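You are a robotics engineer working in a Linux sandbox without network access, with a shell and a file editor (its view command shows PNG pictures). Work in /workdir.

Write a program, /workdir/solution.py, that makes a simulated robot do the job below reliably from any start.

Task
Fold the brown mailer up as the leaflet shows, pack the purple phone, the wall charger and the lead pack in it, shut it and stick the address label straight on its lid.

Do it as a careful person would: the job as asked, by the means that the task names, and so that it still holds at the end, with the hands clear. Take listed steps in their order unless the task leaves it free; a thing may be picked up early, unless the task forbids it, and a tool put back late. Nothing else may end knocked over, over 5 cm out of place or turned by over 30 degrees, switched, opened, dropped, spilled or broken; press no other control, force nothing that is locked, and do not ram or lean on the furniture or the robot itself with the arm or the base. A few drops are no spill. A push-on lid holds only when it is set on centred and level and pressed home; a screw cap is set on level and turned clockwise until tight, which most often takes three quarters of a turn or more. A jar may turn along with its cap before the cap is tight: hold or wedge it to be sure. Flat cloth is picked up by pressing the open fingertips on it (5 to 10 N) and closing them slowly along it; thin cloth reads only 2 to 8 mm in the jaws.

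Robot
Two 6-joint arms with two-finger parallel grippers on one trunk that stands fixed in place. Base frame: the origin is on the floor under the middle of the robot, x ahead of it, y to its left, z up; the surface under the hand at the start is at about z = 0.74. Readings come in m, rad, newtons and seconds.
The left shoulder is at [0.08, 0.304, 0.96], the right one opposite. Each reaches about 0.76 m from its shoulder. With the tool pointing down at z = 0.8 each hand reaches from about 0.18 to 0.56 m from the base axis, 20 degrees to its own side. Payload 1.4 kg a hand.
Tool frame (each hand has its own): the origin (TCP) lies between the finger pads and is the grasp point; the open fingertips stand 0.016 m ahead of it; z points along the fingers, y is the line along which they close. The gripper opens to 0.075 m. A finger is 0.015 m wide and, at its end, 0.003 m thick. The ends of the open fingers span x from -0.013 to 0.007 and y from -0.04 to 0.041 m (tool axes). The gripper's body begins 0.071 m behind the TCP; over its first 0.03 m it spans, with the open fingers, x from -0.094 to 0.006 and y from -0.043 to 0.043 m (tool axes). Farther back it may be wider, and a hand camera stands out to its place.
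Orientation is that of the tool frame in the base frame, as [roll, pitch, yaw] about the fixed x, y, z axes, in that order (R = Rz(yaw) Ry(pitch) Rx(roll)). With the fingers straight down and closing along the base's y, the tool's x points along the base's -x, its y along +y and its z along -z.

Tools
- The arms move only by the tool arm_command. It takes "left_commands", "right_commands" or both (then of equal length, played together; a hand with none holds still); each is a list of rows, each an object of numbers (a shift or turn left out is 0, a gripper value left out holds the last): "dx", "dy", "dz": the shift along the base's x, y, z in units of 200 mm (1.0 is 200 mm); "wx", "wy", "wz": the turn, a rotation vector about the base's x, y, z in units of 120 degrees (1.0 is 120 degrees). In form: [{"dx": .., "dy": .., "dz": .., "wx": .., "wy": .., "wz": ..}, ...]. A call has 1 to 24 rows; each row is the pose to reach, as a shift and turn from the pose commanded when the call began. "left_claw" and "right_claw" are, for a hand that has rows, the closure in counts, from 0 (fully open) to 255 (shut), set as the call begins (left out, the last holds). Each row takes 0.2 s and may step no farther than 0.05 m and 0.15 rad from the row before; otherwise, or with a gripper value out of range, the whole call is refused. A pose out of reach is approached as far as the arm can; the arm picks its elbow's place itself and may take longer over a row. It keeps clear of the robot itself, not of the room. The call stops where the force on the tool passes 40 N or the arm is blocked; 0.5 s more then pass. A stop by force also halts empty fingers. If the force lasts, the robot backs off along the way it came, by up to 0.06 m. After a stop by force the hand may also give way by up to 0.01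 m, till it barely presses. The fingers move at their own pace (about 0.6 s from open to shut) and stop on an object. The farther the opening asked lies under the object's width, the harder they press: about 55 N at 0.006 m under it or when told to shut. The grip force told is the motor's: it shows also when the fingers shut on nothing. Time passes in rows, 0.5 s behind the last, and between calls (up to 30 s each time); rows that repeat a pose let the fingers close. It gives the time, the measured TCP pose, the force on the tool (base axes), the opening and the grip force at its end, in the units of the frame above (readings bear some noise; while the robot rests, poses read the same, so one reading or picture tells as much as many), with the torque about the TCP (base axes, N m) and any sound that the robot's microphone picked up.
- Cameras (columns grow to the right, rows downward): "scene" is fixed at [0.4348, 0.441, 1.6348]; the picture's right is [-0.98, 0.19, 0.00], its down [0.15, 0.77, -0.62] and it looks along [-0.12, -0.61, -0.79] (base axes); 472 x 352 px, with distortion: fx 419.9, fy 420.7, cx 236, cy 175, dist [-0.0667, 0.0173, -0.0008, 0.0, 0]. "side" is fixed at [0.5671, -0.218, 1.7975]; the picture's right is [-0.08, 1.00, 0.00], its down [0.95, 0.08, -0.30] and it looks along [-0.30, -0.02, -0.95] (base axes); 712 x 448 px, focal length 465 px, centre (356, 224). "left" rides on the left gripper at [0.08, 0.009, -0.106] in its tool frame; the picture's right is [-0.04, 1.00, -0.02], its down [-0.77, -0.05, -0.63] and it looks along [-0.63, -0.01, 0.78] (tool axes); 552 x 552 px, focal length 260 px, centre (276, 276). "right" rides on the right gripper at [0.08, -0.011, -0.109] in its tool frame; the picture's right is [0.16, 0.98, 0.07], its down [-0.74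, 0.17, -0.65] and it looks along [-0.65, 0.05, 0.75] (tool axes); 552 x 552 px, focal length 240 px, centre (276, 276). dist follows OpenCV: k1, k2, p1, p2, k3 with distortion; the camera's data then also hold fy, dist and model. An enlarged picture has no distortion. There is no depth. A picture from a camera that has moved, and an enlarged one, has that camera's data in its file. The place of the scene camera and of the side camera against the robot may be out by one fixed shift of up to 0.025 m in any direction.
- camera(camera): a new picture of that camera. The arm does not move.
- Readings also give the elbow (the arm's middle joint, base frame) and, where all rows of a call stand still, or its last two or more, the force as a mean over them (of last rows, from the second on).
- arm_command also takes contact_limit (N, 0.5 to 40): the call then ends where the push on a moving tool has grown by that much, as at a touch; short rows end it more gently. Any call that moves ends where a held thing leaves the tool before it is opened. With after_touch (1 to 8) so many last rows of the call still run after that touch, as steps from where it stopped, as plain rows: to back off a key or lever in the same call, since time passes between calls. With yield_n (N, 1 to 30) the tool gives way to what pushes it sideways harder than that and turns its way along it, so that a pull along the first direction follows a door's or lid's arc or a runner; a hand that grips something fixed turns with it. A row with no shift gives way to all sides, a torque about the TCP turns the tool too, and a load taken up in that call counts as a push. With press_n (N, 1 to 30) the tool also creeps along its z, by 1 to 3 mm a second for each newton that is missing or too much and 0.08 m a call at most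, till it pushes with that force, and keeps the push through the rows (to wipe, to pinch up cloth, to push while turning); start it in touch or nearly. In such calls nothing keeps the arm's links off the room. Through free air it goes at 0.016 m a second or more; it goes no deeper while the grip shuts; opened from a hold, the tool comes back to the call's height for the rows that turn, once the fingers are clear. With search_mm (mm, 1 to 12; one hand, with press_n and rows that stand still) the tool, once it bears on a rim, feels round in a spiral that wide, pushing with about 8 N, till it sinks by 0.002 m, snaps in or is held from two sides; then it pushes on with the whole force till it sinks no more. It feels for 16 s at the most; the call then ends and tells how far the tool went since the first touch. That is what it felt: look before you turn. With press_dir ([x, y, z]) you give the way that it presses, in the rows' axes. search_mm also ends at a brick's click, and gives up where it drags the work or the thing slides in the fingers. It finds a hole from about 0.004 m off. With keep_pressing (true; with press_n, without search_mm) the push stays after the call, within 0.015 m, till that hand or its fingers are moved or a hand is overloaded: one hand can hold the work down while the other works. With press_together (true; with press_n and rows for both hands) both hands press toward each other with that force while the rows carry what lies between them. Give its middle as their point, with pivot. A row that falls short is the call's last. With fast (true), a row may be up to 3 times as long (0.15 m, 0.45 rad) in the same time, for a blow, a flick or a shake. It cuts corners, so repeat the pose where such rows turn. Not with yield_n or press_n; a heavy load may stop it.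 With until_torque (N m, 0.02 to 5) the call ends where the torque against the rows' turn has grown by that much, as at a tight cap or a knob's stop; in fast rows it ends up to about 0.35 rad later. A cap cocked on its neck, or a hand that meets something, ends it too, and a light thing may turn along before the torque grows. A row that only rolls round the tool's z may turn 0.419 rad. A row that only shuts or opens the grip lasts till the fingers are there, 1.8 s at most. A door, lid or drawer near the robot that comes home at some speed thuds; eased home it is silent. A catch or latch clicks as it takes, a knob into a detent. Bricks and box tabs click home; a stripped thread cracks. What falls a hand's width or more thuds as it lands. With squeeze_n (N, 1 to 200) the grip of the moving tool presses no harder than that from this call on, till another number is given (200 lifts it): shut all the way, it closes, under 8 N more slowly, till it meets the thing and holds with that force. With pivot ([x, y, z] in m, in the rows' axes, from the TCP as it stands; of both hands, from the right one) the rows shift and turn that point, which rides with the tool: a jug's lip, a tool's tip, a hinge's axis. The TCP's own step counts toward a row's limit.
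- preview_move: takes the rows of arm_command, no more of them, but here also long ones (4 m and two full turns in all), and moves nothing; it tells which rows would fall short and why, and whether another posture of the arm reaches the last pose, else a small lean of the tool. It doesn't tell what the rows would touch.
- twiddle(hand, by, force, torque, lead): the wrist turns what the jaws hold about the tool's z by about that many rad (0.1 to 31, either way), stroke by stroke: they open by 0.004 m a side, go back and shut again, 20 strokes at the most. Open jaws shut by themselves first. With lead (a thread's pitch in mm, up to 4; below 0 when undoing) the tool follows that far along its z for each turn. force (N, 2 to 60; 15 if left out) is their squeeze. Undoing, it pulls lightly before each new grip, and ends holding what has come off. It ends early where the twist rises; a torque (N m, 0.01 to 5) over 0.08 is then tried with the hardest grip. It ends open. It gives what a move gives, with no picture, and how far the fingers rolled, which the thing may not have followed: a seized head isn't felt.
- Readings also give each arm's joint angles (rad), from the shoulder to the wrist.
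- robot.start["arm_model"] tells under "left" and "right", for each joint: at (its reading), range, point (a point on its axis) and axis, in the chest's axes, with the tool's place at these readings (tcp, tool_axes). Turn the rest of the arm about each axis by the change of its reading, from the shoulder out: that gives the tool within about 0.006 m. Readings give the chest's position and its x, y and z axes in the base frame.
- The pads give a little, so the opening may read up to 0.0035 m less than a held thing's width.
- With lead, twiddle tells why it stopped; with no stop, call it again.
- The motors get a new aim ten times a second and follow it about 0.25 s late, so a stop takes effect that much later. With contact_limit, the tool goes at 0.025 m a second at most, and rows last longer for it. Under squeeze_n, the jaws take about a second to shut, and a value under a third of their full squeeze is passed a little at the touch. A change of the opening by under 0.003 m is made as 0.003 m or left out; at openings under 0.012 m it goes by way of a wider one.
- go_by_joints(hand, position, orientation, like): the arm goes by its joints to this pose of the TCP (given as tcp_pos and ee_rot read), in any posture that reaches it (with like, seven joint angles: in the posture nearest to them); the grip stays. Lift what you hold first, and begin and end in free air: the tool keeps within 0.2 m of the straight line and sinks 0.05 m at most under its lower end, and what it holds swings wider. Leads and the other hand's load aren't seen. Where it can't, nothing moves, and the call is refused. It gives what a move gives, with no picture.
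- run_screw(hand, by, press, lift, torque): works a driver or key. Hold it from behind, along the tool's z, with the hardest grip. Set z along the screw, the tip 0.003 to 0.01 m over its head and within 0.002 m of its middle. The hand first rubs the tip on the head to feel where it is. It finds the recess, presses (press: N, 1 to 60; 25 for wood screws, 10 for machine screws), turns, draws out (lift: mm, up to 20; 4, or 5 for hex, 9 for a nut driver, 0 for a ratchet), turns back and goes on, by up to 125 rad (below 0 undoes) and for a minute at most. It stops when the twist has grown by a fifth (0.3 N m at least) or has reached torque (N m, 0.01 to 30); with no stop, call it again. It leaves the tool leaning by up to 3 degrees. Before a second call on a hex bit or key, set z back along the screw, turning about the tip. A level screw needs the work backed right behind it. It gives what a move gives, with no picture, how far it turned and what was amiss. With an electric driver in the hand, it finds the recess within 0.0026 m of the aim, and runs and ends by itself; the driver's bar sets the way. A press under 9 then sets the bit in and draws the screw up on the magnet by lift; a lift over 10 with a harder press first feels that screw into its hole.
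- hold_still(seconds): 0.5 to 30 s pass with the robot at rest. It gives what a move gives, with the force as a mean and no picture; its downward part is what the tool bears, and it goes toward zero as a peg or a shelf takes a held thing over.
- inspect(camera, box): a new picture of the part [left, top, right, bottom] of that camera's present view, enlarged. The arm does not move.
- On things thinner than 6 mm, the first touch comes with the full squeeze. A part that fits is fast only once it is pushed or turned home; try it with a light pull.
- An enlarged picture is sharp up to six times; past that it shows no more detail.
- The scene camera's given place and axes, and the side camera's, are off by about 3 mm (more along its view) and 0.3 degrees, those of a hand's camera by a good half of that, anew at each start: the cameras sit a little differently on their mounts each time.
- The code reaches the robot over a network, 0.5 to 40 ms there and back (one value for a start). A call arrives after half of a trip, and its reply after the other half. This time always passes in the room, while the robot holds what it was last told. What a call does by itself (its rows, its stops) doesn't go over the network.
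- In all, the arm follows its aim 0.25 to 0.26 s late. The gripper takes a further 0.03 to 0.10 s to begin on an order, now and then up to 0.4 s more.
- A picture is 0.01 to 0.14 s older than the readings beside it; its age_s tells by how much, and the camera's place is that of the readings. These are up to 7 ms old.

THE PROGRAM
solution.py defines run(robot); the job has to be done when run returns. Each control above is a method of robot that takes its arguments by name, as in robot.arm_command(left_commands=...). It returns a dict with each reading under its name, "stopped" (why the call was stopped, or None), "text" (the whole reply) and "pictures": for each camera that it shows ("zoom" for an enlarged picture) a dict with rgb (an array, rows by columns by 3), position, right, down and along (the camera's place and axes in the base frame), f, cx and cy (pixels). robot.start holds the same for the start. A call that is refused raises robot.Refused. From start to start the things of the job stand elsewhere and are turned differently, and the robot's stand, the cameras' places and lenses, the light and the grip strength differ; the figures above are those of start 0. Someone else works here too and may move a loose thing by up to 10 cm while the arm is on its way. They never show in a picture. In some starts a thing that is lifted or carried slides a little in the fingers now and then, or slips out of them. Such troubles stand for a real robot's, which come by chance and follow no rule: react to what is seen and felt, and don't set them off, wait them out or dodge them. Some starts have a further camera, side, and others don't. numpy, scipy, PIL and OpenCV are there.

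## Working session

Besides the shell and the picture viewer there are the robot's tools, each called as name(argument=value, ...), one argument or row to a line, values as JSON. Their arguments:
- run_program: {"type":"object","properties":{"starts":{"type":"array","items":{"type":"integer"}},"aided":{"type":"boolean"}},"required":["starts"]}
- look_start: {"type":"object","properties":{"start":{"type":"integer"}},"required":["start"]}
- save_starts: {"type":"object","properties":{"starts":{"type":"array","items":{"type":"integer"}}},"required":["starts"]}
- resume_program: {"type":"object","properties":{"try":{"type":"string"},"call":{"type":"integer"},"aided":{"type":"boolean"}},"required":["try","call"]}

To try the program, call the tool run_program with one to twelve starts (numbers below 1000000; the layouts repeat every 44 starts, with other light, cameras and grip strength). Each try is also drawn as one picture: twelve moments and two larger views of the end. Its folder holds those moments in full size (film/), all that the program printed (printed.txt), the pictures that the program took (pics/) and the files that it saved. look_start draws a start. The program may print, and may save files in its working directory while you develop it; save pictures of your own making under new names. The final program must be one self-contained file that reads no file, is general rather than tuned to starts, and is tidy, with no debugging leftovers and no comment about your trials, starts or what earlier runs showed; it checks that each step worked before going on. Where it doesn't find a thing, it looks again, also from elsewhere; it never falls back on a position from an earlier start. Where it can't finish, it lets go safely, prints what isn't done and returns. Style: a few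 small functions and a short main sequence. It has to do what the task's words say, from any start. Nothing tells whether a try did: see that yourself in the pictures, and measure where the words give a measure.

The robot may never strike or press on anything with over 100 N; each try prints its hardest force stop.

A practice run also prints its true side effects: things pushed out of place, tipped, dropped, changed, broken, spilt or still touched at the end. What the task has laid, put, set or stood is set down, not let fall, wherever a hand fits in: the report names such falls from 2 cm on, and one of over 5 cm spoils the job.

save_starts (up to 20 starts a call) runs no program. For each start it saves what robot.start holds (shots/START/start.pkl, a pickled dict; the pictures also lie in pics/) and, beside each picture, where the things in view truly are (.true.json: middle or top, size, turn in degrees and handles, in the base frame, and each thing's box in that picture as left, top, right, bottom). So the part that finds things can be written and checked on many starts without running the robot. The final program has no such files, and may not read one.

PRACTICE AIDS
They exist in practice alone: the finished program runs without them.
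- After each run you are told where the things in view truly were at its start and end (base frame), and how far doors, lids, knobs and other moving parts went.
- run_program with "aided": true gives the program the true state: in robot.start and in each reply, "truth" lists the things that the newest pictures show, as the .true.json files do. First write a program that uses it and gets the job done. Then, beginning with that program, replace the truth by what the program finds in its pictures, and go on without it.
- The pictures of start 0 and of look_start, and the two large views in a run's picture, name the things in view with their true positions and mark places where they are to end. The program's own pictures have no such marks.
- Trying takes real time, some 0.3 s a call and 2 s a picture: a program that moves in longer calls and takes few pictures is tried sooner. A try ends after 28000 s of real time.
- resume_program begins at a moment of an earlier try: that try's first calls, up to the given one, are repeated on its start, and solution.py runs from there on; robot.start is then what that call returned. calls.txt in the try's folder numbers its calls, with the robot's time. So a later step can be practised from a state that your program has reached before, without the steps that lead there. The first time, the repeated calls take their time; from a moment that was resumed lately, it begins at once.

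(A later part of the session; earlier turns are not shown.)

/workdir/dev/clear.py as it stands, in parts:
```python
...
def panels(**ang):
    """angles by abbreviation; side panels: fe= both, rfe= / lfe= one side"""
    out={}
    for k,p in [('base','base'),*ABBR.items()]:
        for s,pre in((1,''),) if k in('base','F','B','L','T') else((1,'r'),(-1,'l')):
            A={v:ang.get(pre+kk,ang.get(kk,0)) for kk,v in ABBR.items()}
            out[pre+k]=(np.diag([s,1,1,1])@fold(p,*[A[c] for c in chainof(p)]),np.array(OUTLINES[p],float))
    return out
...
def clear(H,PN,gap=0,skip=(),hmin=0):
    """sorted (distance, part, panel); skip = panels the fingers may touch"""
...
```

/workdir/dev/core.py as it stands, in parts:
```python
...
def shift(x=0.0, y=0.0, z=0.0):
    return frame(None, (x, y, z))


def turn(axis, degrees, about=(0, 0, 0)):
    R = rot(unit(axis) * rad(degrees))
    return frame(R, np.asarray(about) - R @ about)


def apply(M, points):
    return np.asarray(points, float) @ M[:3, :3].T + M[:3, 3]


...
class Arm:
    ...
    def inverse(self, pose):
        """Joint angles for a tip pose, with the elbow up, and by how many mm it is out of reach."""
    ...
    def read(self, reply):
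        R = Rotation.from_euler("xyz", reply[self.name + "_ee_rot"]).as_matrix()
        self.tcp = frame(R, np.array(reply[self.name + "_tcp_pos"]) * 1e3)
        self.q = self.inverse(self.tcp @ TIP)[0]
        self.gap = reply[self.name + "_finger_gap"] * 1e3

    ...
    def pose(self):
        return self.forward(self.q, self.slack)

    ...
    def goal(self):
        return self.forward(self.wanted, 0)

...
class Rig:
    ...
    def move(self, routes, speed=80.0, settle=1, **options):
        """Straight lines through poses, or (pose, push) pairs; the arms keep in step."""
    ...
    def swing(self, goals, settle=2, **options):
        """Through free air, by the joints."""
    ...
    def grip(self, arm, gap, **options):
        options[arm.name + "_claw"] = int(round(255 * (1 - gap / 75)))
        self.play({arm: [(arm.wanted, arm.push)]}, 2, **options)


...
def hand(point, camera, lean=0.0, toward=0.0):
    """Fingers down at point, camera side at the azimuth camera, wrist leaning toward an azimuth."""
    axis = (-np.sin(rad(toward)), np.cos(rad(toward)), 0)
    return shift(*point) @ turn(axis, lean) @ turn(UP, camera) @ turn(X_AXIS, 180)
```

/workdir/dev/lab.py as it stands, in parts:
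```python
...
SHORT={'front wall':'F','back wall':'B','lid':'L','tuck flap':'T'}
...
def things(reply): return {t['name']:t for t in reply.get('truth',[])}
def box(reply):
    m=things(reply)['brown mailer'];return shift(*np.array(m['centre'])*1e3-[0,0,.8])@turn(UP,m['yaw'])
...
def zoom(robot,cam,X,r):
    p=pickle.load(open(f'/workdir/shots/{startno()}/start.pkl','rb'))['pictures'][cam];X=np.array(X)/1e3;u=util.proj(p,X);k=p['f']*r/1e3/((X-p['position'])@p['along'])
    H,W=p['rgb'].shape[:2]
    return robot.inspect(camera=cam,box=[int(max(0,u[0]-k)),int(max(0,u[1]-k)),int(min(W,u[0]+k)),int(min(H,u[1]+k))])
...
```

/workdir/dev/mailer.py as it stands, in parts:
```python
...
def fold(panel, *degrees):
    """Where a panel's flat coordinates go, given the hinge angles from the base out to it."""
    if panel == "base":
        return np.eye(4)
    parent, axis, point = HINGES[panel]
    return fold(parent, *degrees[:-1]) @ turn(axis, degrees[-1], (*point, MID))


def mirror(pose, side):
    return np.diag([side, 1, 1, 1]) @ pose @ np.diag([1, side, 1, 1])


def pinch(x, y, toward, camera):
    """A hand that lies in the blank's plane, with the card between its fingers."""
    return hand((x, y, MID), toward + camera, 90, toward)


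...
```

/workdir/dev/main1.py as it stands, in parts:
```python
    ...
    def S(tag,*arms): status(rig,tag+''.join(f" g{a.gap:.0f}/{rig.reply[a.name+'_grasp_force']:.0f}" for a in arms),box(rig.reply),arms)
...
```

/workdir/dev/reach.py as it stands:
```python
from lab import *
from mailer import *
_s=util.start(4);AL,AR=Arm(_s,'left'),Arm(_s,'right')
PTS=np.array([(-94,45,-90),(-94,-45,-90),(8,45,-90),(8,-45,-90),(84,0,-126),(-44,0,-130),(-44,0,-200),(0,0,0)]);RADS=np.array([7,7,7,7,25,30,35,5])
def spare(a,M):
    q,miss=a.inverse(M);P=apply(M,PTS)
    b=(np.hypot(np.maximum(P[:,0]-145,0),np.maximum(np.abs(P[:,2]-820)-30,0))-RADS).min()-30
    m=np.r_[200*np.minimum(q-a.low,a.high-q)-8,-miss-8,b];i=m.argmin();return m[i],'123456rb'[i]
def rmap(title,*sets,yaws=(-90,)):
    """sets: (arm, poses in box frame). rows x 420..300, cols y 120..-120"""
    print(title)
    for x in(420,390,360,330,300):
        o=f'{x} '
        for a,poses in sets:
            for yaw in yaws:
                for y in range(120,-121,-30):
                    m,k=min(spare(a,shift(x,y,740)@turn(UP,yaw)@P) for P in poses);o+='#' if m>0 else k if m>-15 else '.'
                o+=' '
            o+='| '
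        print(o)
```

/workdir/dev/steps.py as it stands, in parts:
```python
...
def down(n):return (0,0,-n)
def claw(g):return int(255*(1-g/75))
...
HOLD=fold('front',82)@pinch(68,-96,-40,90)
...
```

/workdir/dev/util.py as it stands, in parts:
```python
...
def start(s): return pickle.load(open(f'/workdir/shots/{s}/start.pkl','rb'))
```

```bash
cd /workdir && python3 - <<'E'
s=open('dev/steps.py').read()
a=s.index('HOLD=')
s=s[:a]+'''HOLD=lambda a=82:fold('front',a)@pinch(45,-92,-50,90)
def peek(rig,S,tag,B,*pts):
    if S.dry:return
    o={}
    for p in pts:o.update(things(zoom(rig.robot,'side' if 'side' in rig.robot.start['pictures'] else 'scene',apply(B,p),45)))
    print(tag,' '.join(f"{SHORT[n[13:]]}={t['now']:.3g}" for n,t in sorted(o.items()) if 'now' in t))
def back(rig,S):
    L,R=rig.arms;B=box(rig.reply)
    rig.grip(R,20);rig.move({R:[B@HOLD()]});rig.grip(R,0);S('hold',R);B=box(rig.reply)
    T=lambda r:B@turn((-83,163,0),r,(219,40,0))
    E=lambda r,w,e,t:T(r)@mirror(fold('back ear',w,e)@pinch(120,95,t,-90),-1)
    rig.move({R:[T(13)@HOLD()]});S('rolled',R)
    rig.swing({L:E(13,0,20,-8)@shift(z=-60)},left_claw=claw(60))
    rig.move({L:[E(13,0,20,-8)]});rig.grip(L,0);S('pinched',L)
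    P=((10,30,25,5),(5,60,18,25),(0,90,0,33))
    rig.move({R:[T(p[0])@HOLD() for p in P],L:[(E(*p),down(4)) for p in P]},speed=70);S('lift',L)
    rig.grip(R,30);rig.move({R:[R.goal@shift(z=-50),B@shift(130,-30,80)@HOLD()]},speed=150)
    rig.move({L:[(E(0,w,e,33),down(7)) for w,e in((110,-5),(125,-12),(140,-17))]},settle=18);S('over',L);peek(rig,S,'',B,(-88,56,30))
    rig.move({L:[(E(0,110,-5,33),down(5)),(E(0,84,0,33),down(2))]});rig.grip(L,30);rig.move({L:[L.goal@shift(z=-50)]});S('off');peek(rig,S,'',B,(-88,56,30))
def hold(rig,S):
    L,R=rig.arms;B=box(rig.reply)
    rig.move({R:[B@HOLD()@shift(z=-50),B@HOLD()]},speed=120,right_claw=claw(40));rig.grip(R,0)
    rig.move({R:[(B@HOLD(90),down(14))]});S('hold',R)
def ears(rig,S,side=-1):
    A=rig.arms[side>0];B=box(rig.reply)
    for ear,y,w,c,lean,P in(('back ear',90,84,-70,55,((-20,0),(20,0),(60,-15),(100,-35),(138,-55))),('front ear',-90,90,-45,50,((-20,-20),(20,-25),(60,-15),(100,0),(138,15)))):
        H=[B@mirror(hand(apply(fold(ear,w,e),(124,y,-3)),t+c,lean,t),side) for e,t in P]
        rig.swing({A:H[0]@shift(z=-50)},**{A.name+'_claw':250})
        rig.move({A:H},settle=14);S(ear,A);peek(rig,S,'',B,(88*side,y/2,30))
        rig.move({A:[H[3],H[2],H[2]@shift(z=-70)]},speed=120);S('off');peek(rig,S,'',B,(88*side,y/2,30))
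def roll(rig,S):
    L,R=rig.arms;B=box(rig.reply);side=-1;A=L
    T=lambda r:B@turn(Y_AXIS,r,(219,0,0))
    def H(p,lean,gap=0,back=15):return mirror(shift(*p)@turn(Y_AXIS,lean)@hand((0,0,0),-90,back,-90)@shift(y=gap/2),side)
    Q=lambda o,t,z=-1.5:apply(fold('inner',o,t,t),(198,-5,z))
    rig.move({R:[T(6)@HOLD(86)]});rig.swing({A:B@H((250,-5,50),55)})
    rig.move({A:[B@H((240,-5,22),55),B@H((198,-5,14),55)]});S('under',A)
    rig.move({R:[(B@HOLD(91),down(14))],A:[B@H(Q(15,4),55)]});S('down',A,R)
    rig.move({A:[B@H(Q(o,t,-3),l) for o,t,l in((30,9,55),(60,14,45),(88,24,30))]});S('up',A)
    rig.move({A:[B@H(Q(91,45,0),10,70)]},left_claw=claw(70));S('over',A);rig.robot.camera(camera='left')
    for t,g in((60,50),(72,36),(82,20)):
        rig.move({A:[B@H(Q(90,t,0),0,g)]},left_claw=claw(g));S('in',A)
    rig.move({A:[B@H(Q(90,90,0),0,6)]},left_claw=255,settle=4);S('shut',A);rig.robot.camera(camera='left')
    rig.grip(A,30);S('open',A);peek(rig,S,'',B,(88*side,45,30),(88*side,-45,30))
'''
open('dev/steps.py','w').write(s)
E
./steps back,hold,ears,roll 4@400,22,-94; cat runs/036_start4/calls.txt | sed -n 26,31p
```

```text
start 4 400,22,-94 t 79.4
  HANDS (11, 76) 1 ('f2', 'rail')
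  HANDS (11, 78) 1 ('rail', 'f2')
26 49.8 s arm_command
27 50.7 s arm_command
28 52.9 s arm_command
29 54.0 s arm_command
30 55.1 s arm_command
31 56.2 s arm_command
```

```bash
cd /workdir && sed -i 's/@shift(y=gap\/2),side)/@shift(y=-gap\/2),side)/' dev/steps.py; ./steps back,hold,ears,roll 036_start4:28
```

```text
start 4 t 125.5
  REACH left (11, 54) -3 [   5.   33.  133.  -12.   36. -119.]
```

resume_program(
  try="036_start4",
  call=28,
  aided=true,
)

```text
start 4: the program ran to its end; ended at 71 s after 10 calls; force stops 0; side effects: mailer left back ear is still touched; picture: runs/037_start4/film.png
truly, at the start (base frame, m): brown mailer middle [0.408, -0.012, 0.743], turned -110.0 degrees; purple phone middle [0.622, 0.203, 0.75], turned -127.0 degrees; brown mailer inside top [0.412, -0.013, 0.744], turned -110.0 degrees; wall charger middle [0.33, 0.228, 0.75], turned -94.0 degrees; lead pack middle [0.555, 0.292, 0.75], turned -172.0 degrees; address label middle [0.488, -0.35, 0.817], turned -110.0 degrees; blue phone plug middle [0.396, -0.473, 0.746], turned -95.0 degrees; blue usb plug middle [0.391, -0.528, 0.747], turned -95.0 degrees; blue lead middle [0.286, -0.491, 0.744]; black banana plug middle [0.388, -0.586, 0.748], turned -95.0 degrees; black lead middle [0.275, -0.604, 0.744]; black banana plug middle [0.383, -0.642, 0.748], turned -95.0 degrees; label feeder middle [0.526, -0.364, 0.78], turned -110.0 degrees; red banana plug middle [0.378, -0.701, 0.748], turned -95.0 degrees; brown mailer right inner wall middle [0.344, -0.189, 0.743], turned to 0.0 degrees (shut 90.0, open 0.0); brown mailer right wall top middle [0.355, -0.158, 0.743], turned to 0.0 degrees (shut 90.0, open 0.0)
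truly, at the end (base frame, m): brown mailer middle [0.399, 0.025, 0.745], turned -97.0 degrees; purple phone middle [0.622, 0.203, 0.75], turned -127.0 degrees; brown mailer inside top [0.403, 0.024, 0.746], turned -97.0 degrees; wall charger middle [0.33, 0.228, 0.75], turned -95.0 degrees; lead pack middle [0.555, 0.292, 0.75], turned -172.0 degrees; address label middle [0.488, -0.35, 0.817], turned -110.0 degrees; brown mailer left back ear middle [0.468, 0.13, 0.777], turned to 3.2 degrees (shut 90.0, open 0.0); brown mailer left wall top middle [0.417, 0.179, 0.749], turned to 0.1 degrees (shut 90.0, open 0.0); brown mailer left outer wall middle [0.413, 0.146, 0.748], turned to -0.0 degrees (shut 90.0, open 0.0); brown mailer left inner wall middle [0.421, 0.211, 0.749], turned to 0.0 degrees (shut 90.0, open 0.0); brown mailer left lid wing middle [0.472, 0.12, 0.865], turned to 0.0 degrees (shut 90.0, open 0.0); brown mailer left front ear middle [0.35, 0.144, 0.776], turned to -0.2 degrees (shut 90.0, open 0.0); brown mailer right front ear middle [0.324, -0.081, 0.771], turned to -0.1 degrees (shut 90.0, open 0.0); brown mailer back wall middle [0.456, 0.017, 0.776], turned to 87.6 degrees (shut 90.0, open 0.0); brown mailer right inner wall middle [0.377, -0.162, 0.745], turned to 1.2 degrees (shut 90.0, open 0.0); brown mailer right wall top middle [0.381, -0.13, 0.743], turned to 1.2 degrees (shut 90.0, open 0.0)
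truly, parts that move: brown mailer right inner wall turns from 90 (shut) to 0 (open) degrees: 0 at the start, 0 to 1.2 on the way, 1.2 at the end; brown mailer right wall top turns from 90 (shut) to 0 (open) degrees: 0 at the start, 0 to 1.3 on the way, 1.2 at the end; brown mailer left outer wall turns from 90 (shut) to 0 (open) degrees: -0 at the start, -0 to 0.1 on the way, -0 at the end; brown mailer right outer wall turns from 90 (shut) to 0 (open) degrees: -0 at the start, -0 to 1.3 on the way, 1.3 at the end; brown mailer left wall top turns from 90 (shut) to 0 (open) degrees: 0 at the start, 0 to 0.1 on the way, 0.1 at the end; brown mailer left inner wall turns from 90 (shut) to 0 (open) degrees: 0 at the start, 0 to 0 on the way, 0 at the end; brown mailer left front ear turns from 90 (shut) to 0 (open) degrees: -0 at the start, -0.2 to 0.3 on the way, -0.2 at the end; brown mailer left back ear turns from 90 (shut) to 0 (open) degrees: 0 at the start, 0 to 21.4 on the way, 3.2 at the end
```

```bash
cd /workdir && ./last
```

```text
## /workdir/runs/037_start4
resumed 036_start4 28 0.27
#31 hold g2/58: [405, 26, 743] -95 F=81.7 |r [47. -60.9 38.3] f[-0. -0.1 -0.3]
#32 rolled g2/58: [408, 17, 786] -96 t12 F=81.3 |r [54.1 -56.6 35.5] f[-1.8 -0.3 -0.7]
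#35 pinched g1/58: [406, 16, 788] -96 t11 F=83.8 lbe=21.4 |l [-119.7 94.3 25.8] f[-0. -0.3 0.2]
#36 lift g1/58: [398, 25, 745] -97 t1 F=84.8 lbe=4 |l [-129.6 56.1 32.3] f[2.6 0.3 -7.6]
ERR left misses by 5 at [   5.   33.  132.  -11.   35. -120.]
```

```bash
cd /workdir && cat > /tmp/a.py <<'E'
import sys;sys.path.insert(0,'/workdir/dev')
from clear import *
for t in(25,33,40):
  for e in(10,0,-15,-30):
    H=fold('back ear',140,e)@pinch(120,95,t,-90)
    o=''
    for yaw in(-100,-90,-80):
      for x,y in((350,20),(400,20),(400,-50)):
        q,m=AL.inverse(shift(x,y,740)@turn(UP,yaw)@mirror(H,-1));o+=f' {np.degrees(q[5]):.0f}'
      o+=' |'
    print(t,e,o,np.degrees(q).round(),clear(H,panels(F=84,B=140,rbe=e),2,('rbe','rw'))[:2])
E
python3 /tmp/a.py
```

```text
25 10  -76 -77 -65 | -64 -65 -59 | -58 -58 -54 | [  26.   67.  150. -117.   62.  -54.] [(-33, 'cam', 'table'), (-7, 'stalk', 'table')]
25 0  -107 -108 -85 | -85 -86 -73 | -72 -73 -64 | [ 23.  55. 151. -97.  54. -64.] [(-8, 'cam', 'table'), (8, 'rail', 'ri')]
25 -15  -136 -137 -115 | -114 -116 -97 | -95 -97 -83 | [ 21.  37. 147. -57.  48. -83.] [(24, 'rail', 'rw'), (26, 'f', 'ro')]
25 -30  -149 -150 -134 | -132 -134 -117 | -114 -116 -101 | [  21.   29.  136.  -20.   49. -101.] [(28, 'f', 'B'), (29, 'rail', 'rw')]
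33 10  -76 -77 -67 | -66 -67 -61 | -58 -60 -55 | [  31.   61.  152. -109.   74.  -55.] [(-19, 'cam', 'table'), (1, 'rail', 'ri')]
33 0  -97 -98 -83 | -82 -83 -73 | -70 -72 -64 | [ 28.  50. 153. -90.  66. -64.] [(6, 'cam', 'table'), (12, 'rail', 'rw')]
33 -15  -122 -123 -107 | -104 -106 -92 | -89 -91 -80 | [ 26.  35. 149. -57.  60. -80.] [(12, 'rail', 'rw'), (26, 'f', 'ro')]
33 -30  -137 -139 -124 | -121 -124 -110 | -106 -108 -96 | [ 25.  27. 139. -25.  60. -96.] [(16, 'rail', 'rw'), (28, 'f', 'B')]
40 10  -75 -77 -68 | -66 -67 -61 | -58 -60 -55 | [  36.   55.  153. -100.   84.  -55.] [(-6, 'cam', 'table'), (5, 'rail', 'rw')]
40 0  -91 -93 -81 | -79 -81 -72 | -68 -70 -63 | [ 33.  45. 153. -84.  77. -63.] [(5, 'rail', 'rw'), (13, 'motor', 'rw')]
40 -15  -113 -115 -101 | -98 -100 -89 | -84 -87 -77 | [ 30.  33. 149. -55.  71. -77.] [(4, 'rail', 'rw'), (15, 'motor', 'rw')]
40 -30  -129 -131 -118 | -114 -117 -105 | -100 -103 -92 | [ 30.  26. 141. -27.  69. -92.] [(7, 'rail', 'rw'), (21, 'motor', 'rw')]
```

```bash
cd /workdir && python3 - <<'E'
s=open('dev/steps.py').read()
s=s.replace("S('hold',R);B=box(rig.reply)\n    T=","S('hold',R);B=shift(385,15,B[2,3])@turn(UP,-88)\n    T=")
s=s.replace("rig.move({R:[T(13)@HOLD()]});S('rolled',R)","rig.move({R:[T(4)@HOLD(),T(13)@HOLD()]});S('rolled',R)")
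s=s.replace("E(0,w,e,33),down(7)) for w,e in((110,-5),(125,-12),(140,-17))","E(0,w,e,31),down(7)) for w,e in((110,-5),(125,-10),(140,-14))")
open('dev/steps.py','w').write(s)
E
./steps back,hold,ears,roll 036_start4:28
```

```text
start 4 t 126.1
```

resume_program(
  try="036_start4",
  call=28,
  aided=true,
)

```text
start 4: the program ran to its end; ended at 102 s after 27 calls; force stops 0; side effects: mailer front is still touched; picture: runs/038_start4/film.png
truly, at the start (base frame, m): brown mailer middle [0.408, -0.012, 0.743], turned -110.0 degrees; purple phone middle [0.622, 0.203, 0.75], turned -127.0 degrees; brown mailer inside top [0.412, -0.013, 0.744], turned -110.0 degrees; wall charger middle [0.33, 0.228, 0.75], turned -94.0 degrees; lead pack middle [0.555, 0.292, 0.75], turned -172.0 degrees; address label middle [0.488, -0.35, 0.817], turned -110.0 degrees; blue phone plug middle [0.396, -0.473, 0.746], turned -95.0 degrees; blue usb plug middle [0.391, -0.528, 0.747], turned -95.0 degrees; blue lead middle [0.286, -0.491, 0.744]; black banana plug middle [0.388, -0.586, 0.748], turned -95.0 degrees; black lead middle [0.275, -0.604, 0.744]; black banana plug middle [0.383, -0.642, 0.748], turned -95.0 degrees; label feeder middle [0.526, -0.364, 0.78], turned -110.0 degrees; red banana plug middle [0.378, -0.701, 0.748], turned -95.0 degrees; brown mailer right inner wall middle [0.344, -0.189, 0.743], turned to 0.0 degrees (shut 90.0, open 0.0); brown mailer right wall top middle [0.355, -0.158, 0.743], turned to 0.0 degrees (shut 90.0, open 0.0)
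truly, at the end (base frame, m): brown mailer middle [0.397, -0.014, 0.743], turned -85.0 degrees; purple phone middle [0.622, 0.203, 0.75], turned -127.0 degrees; brown mailer inside top [0.401, -0.013, 0.744], turned -85.0 degrees; wall charger middle [0.331, 0.23, 0.75], turned -92.0 degrees; lead pack middle [0.555, 0.292, 0.75], turned -172.0 degrees; address label middle [0.488, -0.35, 0.817], turned -110.0 degrees; brown mailer front wall middle [0.342, -0.019, 0.774], turned to 91.4 degrees (shut 90.0, open 0.0); brown mailer right front ear middle [0.352, -0.131, 0.772], turned to -0.1 degrees (shut 90.0, open 0.0); brown mailer left front ear middle [0.331, 0.094, 0.772], turned to -0.2 degrees (shut 90.0, open 0.0); brown mailer right outer wall middle [0.408, -0.135, 0.743], turned to 0.7 degrees (shut 90.0, open 0.0); brown mailer left inner wall middle [0.38, 0.173, 0.75], turned to 3.1 degrees (shut 90.0, open 0.0); brown mailer left wall top middle [0.383, 0.141, 0.745], turned to 3.3 degrees (shut 90.0, open 0.0); brown mailer right wall top middle [0.411, -0.168, 0.744], turned to 1.1 degrees (shut 90.0, open 0.0); brown mailer left outer wall middle [0.386, 0.108, 0.744], turned to 1.8 degrees (shut 90.0, open 0.0); brown mailer right back ear middle [0.472, -0.12, 0.771], turned to 0.4 degrees (shut 90.0, open 0.0); brown mailer back wall middle [0.462, -0.008, 0.773], turned to 72.4 degrees (shut 90.0, open 0.0)
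truly, parts that move: brown mailer right inner wall turns from 90 (shut) to 0 (open) degrees: 0 at the start, 0 to 1.2 on the way, 1.2 at the end; brown mailer right wall top turns from 90 (shut) to 0 (open) degrees: 0 at the start, 0 to 1.3 on the way, 1.1 at the end; brown mailer right front ear turns from 90 (shut) to 0 (open) degrees: -0.2 at the start, -0.2 to -0.1 on the way, -0.1 at the end; brown mailer front wall turns from 90 (shut) to 0 (open) degrees: 82.9 at the start, 77.5 to 91.4 on the way, 91.4 at the end; brown mailer right outer wall turns from 90 (shut) to 0 (open) degrees: 0.2 at the start, 0.1 to 1.9 on the way, 0.7 at the end; brown mailer right back ear turns from 90 (shut) to 0 (open) degrees: 0.2 at the start, 0.2 to 0.4 on the way, 0.4 at the end; brown mailer back wall turns from 90 (shut) to 0 (open) degrees: 0.1 at the start, -1.7 to 136 on the way, 72.4 at the end; brown mailer left front ear turns from 90 (shut) to 0 (open) degrees: -0.2 at the start, -0.2 to 0.4 on the way, -0.2 at the end
```

```bash
cd /workdir && ./last
```

```text
## /workdir/runs/038_start4
resumed 036_start4 28 0.27
#31 hold g2/58: [405, 26, 743] -95 F=81.7 |r [46.1 -61.2 38.5] f[0.5 -0.3 0.6]
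#32 rolled g2/58: [389, 7, 787] -89 t12 F=81 |r [53.7 -56.3 35.7] f[-1.3 -0.4 -0.3]
#35 pinched g1/58: [389, 6, 789] -89 t12 F=83 lbe=21.6 |l [-120.4 93.2 26. ] f[0. -0.7 0.3]
#36 lift g1/58: [377, 13, 746] -91 t2 F=85.3 lbe=3.9 lt=3 |l [-128.8 54.6 33.4] f[2.2 0.9 -6.9]
#40 over g1/58: [359, 5, 743] -89 B=136 lbe=-12.2 li=6.6 lt=7.2 |l [-129.9 41.5 26.1] f[3.1 4.5 -10. ]
 B=136 lbe=-12.2 lfe=0.4 li=6.6 lw=0 lo=1.9 lt=7.2 rfe=-0.1 ri=1.2 rw=1.3
#44 off: [395, 1, 746] -82 t2 
 lbe=-1 lfe=0.4 li=1.6 lw=0 lo=1.8 lt=1.8 rfe=-0.1 ri=1.2 ro=1.6 rt=1.1
#48 hold g2/58: [395, 2, 744] -82 t1 F=89.3 li=4.1 lt=4.5 |r [47.6 -57. 36.7] f[0.3 -0.5 -11. ]
#51 back ear g2/1: [397, -14, 743] -85 B=79.8 F=91.4 lbe=119 lt=3.3 |l [-70.7 29.9 53. ] f[-0.6 0.8 -1.7]
 B=79.8 F=91.4 lbe=119 lfe=-0.2 lw=0 lo=1.7 lt=3.3 L=0.6 rfe=-0.1 ro=0.7
#53 off: [397, -14, 743] -85 F=91.4 lbe=52.5 li=3.2 lt=3.3
 F=91.4 lbe=52.5 lfe=-0.2 li=3.2 lw=0 lo=1.8 lt=3.3 rfe=-0.1 ro=0.7 rt=1.1
ERR ["left hand out of reach, approached as far as the arm can: row 8 (row 8: the arm would meet the robot's body; short by 0.01 m and 0.035 rad)"]
```

```bash
cd /workdir && sed -n 36,48p runs/038_start4/calls.txt; python3 - <<'E'
s=open('dev/steps.py').read()
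a=s.index('def ears');b=s.index('def roll')
s=s[:a]+'''def wait(rig,S):
    B=box(rig.reply)
    for t in(0,10,30):
        if t:rig.robot.hold_still(seconds=t)
        peek(rig,S,t,B,(0,56,30),(0,-56,30))
def ears(rig,S,side=-1):
    A=rig.arms[side>0];B=box(rig.reply);c=A.name+'_claw'
    E=lambda e,t:B@mirror(fold('back ear',82,e)@pinch(118,95,t,-90),side)
    F=lambda e,t:B@mirror(fold('front ear',88,e)@pinch(118,-94,-t,-90),side)
    for G,y,P in((E,45,((0,33),(30,33),(60,34),(90,36),(115,40),(135,42))),(F,-45,((10,65),(45,90),(75,115),(90,118),(115,118),(138,112)))):
        H=[G(*p) for p in P]
        rig.swing({A:H[0]@shift(z=-50)},**{c:claw(40)});rig.move({A:H[:1]});rig.grip(A,0);S('pinch',A)
        rig.move({A:H[1:]},settle=18);S('ear',A);peek(rig,S,'',B,(88*side,y,30))
        rig.move({A:[H[4],H[3]]});rig.grip(A,25);rig.move({A:[A.goal@shift(z=-50)]});S('off');peek(rig,S,'',B,(88*side,y,30))
'''+s[b:]
open('dev/steps.py','w').write(s)
E
./steps wait,hold,ears,wait,roll 038_start4:44
```

```text
36 67.9 s arm_command
37 69.0 s arm_command
38 71.0 s arm_command
39 76.3 s arm_command
40 77.1 s arm_command
41 77.1 s inspect
42 79.4 s arm_command
43 80.8 s arm_command
44 82.3 s arm_command
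45 82.3 s inspect
46 84.8 s arm_command
47 86.4 s arm_command
48 88.1 s arm_command
start 4 t 141.9
  ARMS (11, 72) 23 ('j5', 'j5')
  HANDS (11, 72) 0 ('cam', 'f2')
  HANDS (11, 73) 1 ('cam', 'f1')
  ARMS (11, 73) 19 ('j5', 'j5')
```

```bash
cd /workdir && sed -i 's/pinch(45,-92,-50,90)/pinch(66,-94,-40,90)/' dev/steps.py; ./steps wait,hold,ears,wait,roll 038_start4:44
```

```text
start 4 t 141.7
  HANDS (11, 72) 6 ('cam', 'f1')
```

resume_program(
  try="038_start4",
  call=44,
  aided=true,
)

```text
start 4: the program ran to its end; ended at 227 s after 54 calls; force stops 0; side effects: mailer front is still touched; mailer left front ear is still touched; picture: runs/039_start4/film.png
truly, at the start (base frame, m): brown mailer middle [0.408, -0.012, 0.743], turned -110.0 degrees; purple phone middle [0.622, 0.203, 0.75], turned -127.0 degrees; brown mailer inside top [0.412, -0.013, 0.744], turned -110.0 degrees; wall charger middle [0.33, 0.228, 0.75], turned -94.0 degrees; lead pack middle [0.555, 0.292, 0.75], turned -172.0 degrees; address label middle [0.488, -0.35, 0.817], turned -110.0 degrees; blue phone plug middle [0.396, -0.473, 0.746], turned -95.0 degrees; blue usb plug middle [0.391, -0.528, 0.747], turned -95.0 degrees; blue lead middle [0.286, -0.491, 0.744]; black banana plug middle [0.388, -0.586, 0.748], turned -95.0 degrees; black lead middle [0.275, -0.604, 0.744]; black banana plug middle [0.383, -0.642, 0.748], turned -95.0 degrees; label feeder middle [0.526, -0.364, 0.78], turned -110.0 degrees; red banana plug middle [0.378, -0.701, 0.748], turned -95.0 degrees; brown mailer right inner wall middle [0.344, -0.189, 0.743], turned to 0.0 degrees (shut 90.0, open 0.0); brown mailer right wall top middle [0.355, -0.158, 0.743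], turned to 0.0 degrees (shut 90.0, open 0.0)
truly, at the end (base frame, m): brown mailer middle [0.394, 0.005, 0.743], turned -80.0 degrees; purple phone middle [0.622, 0.203, 0.75], turned -127.0 degrees; brown mailer inside top [0.398, 0.005, 0.744], turned -80.0 degrees; wall charger middle [0.342, 0.2, 0.75], turned -93.0 degrees; lead pack middle [0.555, 0.292, 0.75], turned -172.0 degrees; address label middle [0.488, -0.35, 0.817], turned -110.0 degrees; brown mailer left front ear middle [0.342, 0.098, 0.772], turned to 58.0 degrees (shut 90.0, open 0.0); brown mailer right front ear middle [0.359, -0.117, 0.772], turned to -0.1 degrees (shut 90.0, open 0.0); brown mailer left outer wall middle [0.372, 0.125, 0.745], turned to 2.7 degrees (shut 90.0, open 0.0); brown mailer left back ear middle [0.421, 0.106, 0.779], turned to 74.2 degrees (shut 90.0, open 0.0); brown mailer left wall top middle [0.367, 0.157, 0.747], turned to 29.9 degrees (shut 90.0, open 0.0); brown mailer front wall middle [0.339, -0.005, 0.774], turned to 90.6 degrees (shut 90.0, open 0.0); brown mailer right outer wall middle [0.416, -0.115, 0.743], turned to 0.5 degrees (shut 90.0, open 0.0); brown mailer left inner wall middle [0.362, 0.184, 0.765], turned to -0.1 degrees (shut 90.0, open 0.0); brown mailer right wall top middle [0.422, -0.148, 0.744], turned to 1.1 degrees (shut 90.0, open 0.0); brown mailer back wall middle [0.46, 0.017, 0.772], turned to 69.5 degrees (shut 90.0, open 0.0)
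truly, parts that move: brown mailer right inner wall turns from 90 (shut) to 0 (open) degrees: 0 at the start, 0 to 1.2 on the way, 1.1 at the end; brown mailer right wall top turns from 90 (shut) to 0 (open) degrees: 0 at the start, 0 to 1.3 on the way, 1.1 at the end; brown mailer right front ear turns from 90 (shut) to 0 (open) degrees: -0.2 at the start, -0.2 to -0.1 on the way, -0.1 at the end; brown mailer front wall turns from 90 (shut) to 0 (open) degrees: 82.9 at the start, 77.5 to 90.6 on the way, 90.6 at the end; brown mailer right outer wall turns from 90 (shut) to 0 (open) degrees: 0.2 at the start, 0.1 to 1.9 on the way, 0.5 at the end; brown mailer right back ear turns from 90 (shut) to 0 (open) degrees: 0.2 at the start, 0.2 to 0.5 on the way, 0.5 at the end; brown mailer back wall turns from 90 (shut) to 0 (open) degrees: 0.1 at the start, -1.7 to 136 on the way, 69.5 at the end; brown mailer left front ear turns from 90 (shut) to 0 (open) degrees: -0.2 at the start, -0.2 to 139.5 on the way, 58 at the end
```

```bash
cd /workdir && ./last
```

```text
## /workdir/runs/039_start4
resumed 038_start4 44 0.27
0 lbe=-1 lfe=0.4 li=1.6 lw=0 lo=1.8 lt=1.8 rfe=-0.1 ri=1.2 ro=1.6 rt=1.1
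10 lbe=-1 lfe=0.4 li=1.6 lw=0 lo=1.8 lt=1.8 rfe=-0.1 ri=1.2 ro=1.6 rt=1.1
30 lbe=-1 lfe=0.4 li=1.6 lw=0 lo=1.8 lt=1.8 rfe=-0.1 ri=1.2 ro=1.6 rt=1.1
#55 hold g2/58: [395, 2, 745] -82 t1 F=89.5 li=3 lt=3.4 |r [68.6 -56.9 38.5] f[-0. -0.5 -12.6]
#58 pinch g1/58: [396, 0, 744] -83 t1 F=89.2 li=3.6 lw=-4.5 lt=3.8 |l [-123.3 61.4 42.6] f[1.3 0.1 -1.7]
#60 ear g2/58: [393, 2, 744] -80 t1 B=71.2 F=89.5 lbe=130 |l [-65.4 43.1 47.7] f[-0.8 1. -5.2]
 B=71.2 F=89.5 lbe=130 lfe=-0 lw=-1.4 lo=1.9 L=-1.6 rfe=-0.1 ro=0.7 rt=1.1
#64 off: [396, 1, 743] -81 F=88.6 lbe=74.3 li=5.4 lt=5.9
 F=88.6 lbe=74.3 lfe=0 li=5.4 lw=-1.4 lo=1.9 lt=5.9 rfe=-0.1 ro=0.6 rt=1.1
#68 pinch g1/58: [396, 1, 743] -81 F=88.4 lbe=74.3 lfe=10.5 li=5.1 lt=5.5 |l [-119.3 -50.5 39.8] f[0.1 -0.3 0. ]
#70 ear g1/58: [393, 5, 745] -80 t1 B=71.6 F=88.7 lbe=74.3 lfe=140 lo=3.1 |l [-56.9 -31.3 39.7] f[-2. -1.3 3. ]
 B=71.6 F=88.7 lbe=74.3 lfe=140 lo=3.1 lt=2.3 rbe=0.4 rfe=-0.1 ro=1 rt=1.1
#74 off: [392, 5, 743] -80 F=88.1 lbe=74.3 lfe=79.6 lo=5.6
 F=88.1 lbe=74.3 lfe=79.6 lo=5.6 lt=2.3 rbe=0.4 rfe=-0.1 ri=1.1 ro=0.7 rt=1.1
0 F=88.1 lbe=74.3 lfe=79.6 lo=5.6 lt=2.3 rbe=0.4 rfe=-0.1 ri=1.1 ro=0.7 rt=1.1
10 F=88.3 lbe=74.3 lfe=79.6 lo=5.6 lt=2.3 rbe=0.4 rfe=-0.1 ri=1.1 ro=0.7 rt=1.1
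30 F=88.5 lbe=74.3 lfe=79.6 lo=5.6 lt=2.3 rbe=0.4 rfe=-0.1 ri=1.1 ro=0.7 rt=1.1
#86 under g25/0: [396, -1, 751] -80 t5 F=81.2 lbe=74.2 lfe=63.6 lo=2.9 |l [-201.3 -8. 17.9] f[1.9 1.4 -4.1]
#87 down g25/0 g2/58: [394, 5, 743] -80 F=89 lbe=74.2 lfe=63.6 li=7.9 lo=7.1 lt=11.9 |l [-195.3 -5.3 32. ] f[0.8 0.2 -0.4] |r [68.2 -56.4 39.7] f[-1.6 0.2 -16.6]
#88 up g25/0: [394, 5, 743] -80 F=90.4 lbe=74.2 lfe=63.8 lo=3.8 |l [-65.2 -7.4 100.2] f[-0.2 -0. -0.5]
#89 over g70/0: [394, 5, 743] -80 F=90.4 lbe=74.2 lfe=63.9 lo=3.7 lt=29.8 |l [-80.3 -8.7 58.4] f[-1.3 -0.6 2.9]
#91 in g50/0: [394, 5, 743] -80 B=69.5 F=90.4 lbe=74.2 lfe=63.9 lo=3.7 lt=29.8 |l [-75.8 -6.1 45.6] f[-0.4 -0.3 0.9]
#92 in g36/0: [394, 5, 743] -80 B=69.5 F=90.4 lbe=74.2 lfe=63.9 lo=3.7 lt=29.8 |l [-80.5 -6.1 33.5] f[0.4 0. -0.9]
#93 in g20/0: [394, 5, 743] -80 B=69.5 F=90.5 lbe=74.2 lfe=64 lo=3.6 lt=29.8 |l [-82.1 -6.3 25.1] f[0.2 0.1 -0.8]
#94 shut g0/44: [394, 5, 743] -80 B=69.5 F=90.5 lbe=74.2 lfe=64 lo=3.6 lt=29.8 |l [-86.8 -7.9 21.7] f[-0. 0.1 -0.1]
#96 open g30/0: [394, 5, 743] -80 B=69.5 F=90.6 lbe=74.2 lfe=58 lo=2.7 lt=29.9 |l [-85.4 -6.7 23.4] f[-0.1 0.1 -0.9]
 B=69.5 F=90.6 lbe=74.2 lfe=58 li=-0.1 lo=2.7 lt=29.9 rfe=-0.1 ro=0.5 rt=1.1
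```

```bash
cd /workdir && python3 - <<'E'
s=open('dev/steps.py').read()
a=s.index('def roll')
s=s[:a]+'''def roll(rig,S):
    L,R=rig.arms;B0=box(rig.reply);side=-1;A=L;B=shift(395,-35,742)@turn(UP,-88)
    T=lambda r:B@turn(Y_AXIS,r,(219,0,0))
    def H(p,lean,gap=0,back=15):return mirror(shift(*p)@turn(Y_AXIS,lean)@hand((0,0,0),-90,back,-90)@shift(y=-gap/2),side)
    rig.move({A:[shift(y=60,z=60)@A.goal]},speed=150)
    rig.move({R:[shift(z=10)@R.goal,T(6)@HOLD(78)]});rig.swing({A:B@H((250,-5,60),55)},left_claw=255)
    rig.move({A:[B@H((240,-5,25),55),B@H((195,-5,14),55)]});S('under',A)
    rig.move({R:[(B@HOLD(75),down(14))]});S('down',A,R);B=box(rig.reply)
    Q=lambda o,t,z=-1.5:apply(fold('inner',o,t,t),(195,-5,z))
    for o,t,l in((30,9,55),(60,14,45),(88,24,30)):
        rig.move({A:[B@H(Q(o,t,-5),l)]});S('up',A)
    rig.move({R:[(B@HOLD(91),down(14))]})
    rig.move({A:[B@H(Q(91,45,0),10,70)]},left_claw=claw(70));S('over',A);rig.robot.camera(camera='left')
    for t,g in((60,50),(72,36),(82,20)):
        rig.move({A:[B@H(Q(90,t,0),0,g)]},left_claw=claw(g));S('in',A)
    rig.move({A:[B@H(Q(90,90,0),0,6)]},left_claw=255,settle=4);S('shut',A);rig.robot.camera(camera='left')
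    rig.grip(A,30);S('open',A);peek(rig,S,'',B,(88*side,45,30),(88*side,-45,30))
'''
open('dev/steps.py','w').write(s)
E
./steps roll 039_start4:74
```

```text
start 4 t 190.0
```

resume_program(
  try="039_start4",
  call=74,
  aided=true,
)

```text
start 4: the program ran to its end; ended at 191 s after 19 calls; force stops 0; side effects: mailer front is still touched; mailer left side is still touched; mailer left inner is still touched; picture: runs/040_start4/film.png
truly, at the start (base frame, m): brown mailer middle [0.408, -0.012, 0.743], turned -110.0 degrees; purple phone middle [0.622, 0.203, 0.75], turned -127.0 degrees; brown mailer inside top [0.412, -0.013, 0.744], turned -110.0 degrees; wall charger middle [0.33, 0.228, 0.75], turned -94.0 degrees; lead pack middle [0.555, 0.292, 0.75], turned -172.0 degrees; address label middle [0.488, -0.35, 0.817], turned -110.0 degrees; blue phone plug middle [0.396, -0.473, 0.746], turned -95.0 degrees; blue usb plug middle [0.391, -0.528, 0.747], turned -95.0 degrees; blue lead middle [0.286, -0.491, 0.744]; black banana plug middle [0.388, -0.586, 0.748], turned -95.0 degrees; black lead middle [0.275, -0.604, 0.744]; black banana plug middle [0.383, -0.642, 0.748], turned -95.0 degrees; label feeder middle [0.526, -0.364, 0.78], turned -110.0 degrees; red banana plug middle [0.378, -0.701, 0.748], turned -95.0 degrees; brown mailer right inner wall middle [0.344, -0.189, 0.743], turned to 0.0 degrees (shut 90.0, open 0.0); brown mailer right wall top middle [0.355, -0.158, 0.743], turned to 0.0 degrees (shut 90.0, open 0.0)
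truly, at the end (base frame, m): brown mailer middle [0.392, -0.038, 0.743], turned -89.0 degrees; purple phone middle [0.622, 0.203, 0.75], turned -127.0 degrees; brown mailer inside top [0.396, -0.038, 0.744], turned -89.0 degrees; wall charger middle [0.331, 0.23, 0.75], turned -93.0 degrees; lead pack middle [0.555, 0.292, 0.75], turned -172.0 degrees; address label middle [0.488, -0.35, 0.817], turned -110.0 degrees; brown mailer left wall top middle [0.391, 0.051, 0.807], turned to 20.7 degrees (shut 90.0, open 0.0); brown mailer left inner wall middle [0.391, 0.025, 0.793], turned to 101.6 degrees (shut 90.0, open 0.0); brown mailer left outer wall middle [0.391, 0.052, 0.774], turned to 90.4 degrees (shut 90.0, open 0.0); brown mailer right front ear middle [0.339, -0.153, 0.772], turned to 0.2 degrees (shut 90.0, open 0.0); brown mailer left front ear middle [0.36, 0.049, 0.772], turned to 89.9 degrees (shut 90.0, open 0.0); brown mailer left back ear middle [0.436, 0.05, 0.78], turned to 91.3 degrees (shut 90.0, open 0.0); brown mailer front wall middle [0.337, -0.039, 0.774], turned to 91.0 degrees (shut 90.0, open 0.0); brown mailer right outer wall middle [0.394, -0.16, 0.743], turned to 0.7 degrees (shut 90.0, open 0.0); brown mailer right wall top middle [0.395, -0.194, 0.744], turned to 1.2 degrees (shut 90.0, open 0.0); brown mailer back wall middle [0.461, -0.037, 0.771], turned to 65.1 degrees (shut 90.0, open 0.0)
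truly, parts that move: brown mailer right inner wall turns from 90 (shut) to 0 (open) degrees: 0 at the start, 0 to 1.2 on the way, 1.2 at the end; brown mailer right wall top turns from 90 (shut) to 0 (open) degrees: 0 at the start, 0 to 1.6 on the way, 1.2 at the end; brown mailer left back ear turns from 90 (shut) to 0 (open) degrees: -1 at the start, -1 to 130.4 on the way, 91.3 at the end; brown mailer left lid wing turns from 90 (shut) to 0 (open) degrees: 0 at the start, -4.5 to 0 on the way, -1.4 at the end; brown mailer left inner wall turns from 90 (shut) to 0 (open) degrees: 1.6 at the start, 1.3 to 114.5 on the way, 101.6 at the end; brown mailer left wall top turns from 90 (shut) to 0 (open) degrees: 1.8 at the start, 1.2 to 52.1 on the way, 20.7 at the end; brown mailer left outer wall turns from 90 (shut) to 0 (open) degrees: 1.8 at the start, 0.5 to 94.9 on the way, 90.4 at the end; brown mailer right front ear turns from 90 (shut) to 0 (open) degrees: -0.1 at the start, -0.1 to 0.2 on the way, 0.2 at the end
```

```bash
cd /workdir && ./last
```

```text
## /workdir/runs/040_start4
resumed 039_start4 74 0.24
#78 under g0/44: [396, -38, 756] -89 t5 F=76.4 lbe=74.2 lfe=79.6 |l [-200. -9. 0.6] f[1.1 0.6 -0.4]
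#79 down g0/44 g2/58: [392, -39, 743] -89 F=76.6 lbe=74.2 lfe=79.6 li=5.4 lo=8.6 lt=5.8 |l [-201.7 -3.2 12.8] f[0.9 0.1 -0.1] |r [67. -66.3 38.4] f[-7.4 4.2 -23.5]
#80 up g0/44: [392, -39, 743] -89 F=76.7 lbe=74.2 lfe=79.6 li=8.8 lo=27.1 lt=9.5 |l [-180. -4.1 55.6] f[0.8 0.4 0.2]
#81 up g0/45: [392, -38, 743] -89 F=76.4 lbe=77.6 lfe=81.9 li=5.8 lo=64.6 lt=6.4 |l [-130.1 -4.3 94.9] f[-0.4 -0.2 0.4]
#82 up g0/45: [392, -38, 743] -89 F=76.4 lbe=101 lfe=110 li=10.5 lo=94.9 lt=11.7 |l [-69. -2.6 99.8] f[0.5 -0.2 -1.1]
#84 over g70/1: [392, -38, 743] -89 F=91 lbe=87.8 lfe=89.4 li=32.6 lo=86.4 lt=52.1 |l [-73.2 -2.7 66.3] f[-1.4 -0.2 -0.1]
#86 in g50/0: [392, -38, 743] -89 B=65.1 F=91 lbe=96.1 lfe=89.8 li=65 lo=90.3 lt=36.9 |l [-70. -1.8 55.8] f[-0.7 0.6 -2.8]
#87 in g36/0: [392, -38, 743] -89 B=64.9 F=91 lbe=92.2 lfe=90 li=90.3 lo=90.4 lt=28.1 |l [-75.4 -2.1 48.7] f[0.5 0.9 -5.6]
#88 in g24/34: [392, -38, 743] -89 B=64.9 F=91 lbe=89.9 lfe=89.7 li=112 lo=90.2 lt=15.1 |l [-78.9 -1.5 48.1] f[1.2 1.9 -9.4]
#89 shut g20/49: [392, -38, 743] -89 B=65 F=90.9 lbe=90.1 lfe=93.7 li=114 lo=90.5 lt=17.1 |l [-80.3 -1.5 48.5] f[1.1 2.2 -10.3]
#91 open g30/0: [392, -38, 743] -89 B=65.1 F=91 lbe=91.2 lfe=89.8 li=102 lo=90.3 lt=20.7 |l [-76.3 1.2 47.5] f[0. 1.5 -8.1]
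 B=65.1 F=91 lbe=91.3 lfe=89.9 li=102 lo=90.3 lt=20.7 rfe=0.2 ro=0.7 rt=1.2
```

```bash
cd /workdir
python3 - <<'E'
s=open('dev/steps.py').read()
a=s.index("    rig.grip(R,30);rig.move({R:[R.goal@shift(z=-50),B@shift(130");b=s.index('def hold')
s=s[:a]+'''    rig.grip(R,30);rig.move({R:[R.goal@shift(z=-90)]},speed=150,settle=0)
    Q=lambda w,z=0:B@hand(apply(fold('back',w),(66,104,-z)),-85,52,5)
    rig.swing({R:Q(120,15)@shift(z=-100)},right_claw=250)
    rig.move({L:[(E(0,w,e,31),down(7)) for w,e in((110,-5),(125,-10),(138,-12))]});S('over',L)
def press(rig,S):
    L,R=rig.arms;B=box(rig.reply)
    Q=lambda w,z=0:B@hand(apply(fold('back',w),(66,104,-z)),-85,52,5)
    F=lambda n,k=.25:B[:3,:3]@(0,-k*n,-n)
    rig.move({R:[Q(130,15),(Q(138),F(9))]});S('touch',L,R)
    rig.move({L:[L.pose,L.pose@shift(z=-50)]},left_claw=claw(25),speed=40);S('Loff',R)
    rig.move({R:[(Q(w),F(9,.15)) for w in(150,163)]});S('press',R)
    rig.move({R:[(R.goal,R.force)]},settle=18);S('press',R);peek(rig,S,'',B,(0,30,20))
    rig.move({R:[(Q(w),F(n)) for w,n in((140,5),(115,2),(95,0),(75,0))]},speed=40);S('up',R)
    rig.move({R:[R.goal@shift(z=-110)]});S('off');peek(rig,S,'',B,(88,56,30))
    rig.swing({R:B@HOLD()@shift(z=-90)})
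'''+s[b:]
open('dev/steps.py','w').write(s)
E
./steps back,press,hold,ears,roll 036_start4:28
```

```text
start 4 t 163.4
  HANDS (11, 84) 5 ('cam', 'f1')
```

resume_program(
  try="036_start4",
  call=28,
  aided=true,
)

```text
start 4: the program ran to its end; ended at 99 s after 22 calls; force stops 0; side effects: mailer right front ear is still touched; mailer right dust is still touched; picture: runs/041_start4/film.png
truly, at the start (base frame, m): brown mailer middle [0.408, -0.012, 0.743], turned -110.0 degrees; purple phone middle [0.622, 0.203, 0.75], turned -127.0 degrees; brown mailer inside top [0.412, -0.013, 0.744], turned -110.0 degrees; wall charger middle [0.33, 0.228, 0.75], turned -94.0 degrees; lead pack middle [0.555, 0.292, 0.75], turned -172.0 degrees; address label middle [0.488, -0.35, 0.817], turned -110.0 degrees; blue phone plug middle [0.396, -0.473, 0.746], turned -95.0 degrees; blue usb plug middle [0.391, -0.528, 0.747], turned -95.0 degrees; blue lead middle [0.286, -0.491, 0.744]; black banana plug middle [0.388, -0.586, 0.748], turned -95.0 degrees; black lead middle [0.275, -0.604, 0.744]; black banana plug middle [0.383, -0.642, 0.748], turned -95.0 degrees; label feeder middle [0.526, -0.364, 0.78], turned -110.0 degrees; red banana plug middle [0.378, -0.701, 0.748], turned -95.0 degrees; brown mailer right inner wall middle [0.344, -0.189, 0.743], turned to 0.0 degrees (shut 90.0, open 0.0); brown mailer right wall top middle [0.355, -0.158, 0.743], turned to 0.0 degrees (shut 90.0, open 0.0)
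truly, at the end (base frame, m): brown mailer middle [0.262, 0.035, 0.747], turned -109.0 degrees; purple phone middle [0.622, 0.203, 0.75], turned -127.0 degrees; brown mailer inside top [0.266, 0.034, 0.748], turned -109.0 degrees; wall charger middle [0.336, 0.235, 0.75], turned -95.0 degrees; lead pack middle [0.555, 0.292, 0.75], turned -172.0 degrees; address label middle [0.488, -0.35, 0.817], turned -110.0 degrees; brown mailer right lid wing middle [0.257, -0.078, 0.861], turned to 2.4 degrees (shut 90.0, open 0.0); brown mailer left inner wall middle [0.323, 0.213, 0.759], turned to 2.3 degrees (shut 90.0, open 0.0); brown mailer left back ear middle [0.347, 0.125, 0.781], turned to -1.9 degrees (shut 90.0, open 0.0); brown mailer left wall top middle [0.313, 0.182, 0.754], turned to 2.5 degrees (shut 90.0, open 0.0); brown mailer right back ear middle [0.273, -0.089, 0.774], turned to -0.8 degrees (shut 90.0, open 0.0); brown mailer left outer wall middle [0.302, 0.151, 0.752], turned to 1.8 degrees (shut 90.0, open 0.0); brown mailer right wall top middle [0.212, -0.111, 0.744], turned to 0.9 degrees (shut 90.0, open 0.0); brown mailer right outer wall middle [0.223, -0.08, 0.744], turned to 1.5 degrees (shut 90.0, open 0.0); brown mailer right inner wall middle [0.201, -0.142, 0.745], turned to 1.0 degrees (shut 90.0, open 0.0); brown mailer left lid wing middle [0.326, 0.121, 0.867], turned to 1.2 degrees (shut 90.0, open 0.0)
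truly, parts that move: brown mailer right inner wall turns from 90 (shut) to 0 (open) degrees: 0 at the start, 0 to 1.2 on the way, 1 at the end; brown mailer right wall top turns from 90 (shut) to 0 (open) degrees: 0 at the start, 0 to 1.3 on the way, 0.9 at the end; brown mailer right front ear turns from 90 (shut) to 0 (open) degrees: -0.2 at the start, -0.2 to 0.4 on the way, 0.4 at the end; brown mailer front wall turns from 90 (shut) to 0 (open) degrees: 82.9 at the start, 77.7 to 86.1 on the way, 78.1 at the end; brown mailer right outer wall turns from 90 (shut) to 0 (open) degrees: 0.2 at the start, 0 to 1.9 on the way, 1.5 at the end; brown mailer right back ear turns from 90 (shut) to 0 (open) degrees: 0.2 at the start, -0.8 to 0.8 on the way, -0.8 at the end; brown mailer back wall turns from 90 (shut) to 0 (open) degrees: 0.1 at the start, -0 to 135.8 on the way, 68.4 at the end; brown mailer left front ear turns from 90 (shut) to 0 (open) degrees: -0.2 at the start, -0.2 to 0.2 on the way, 0.2 at the end
```

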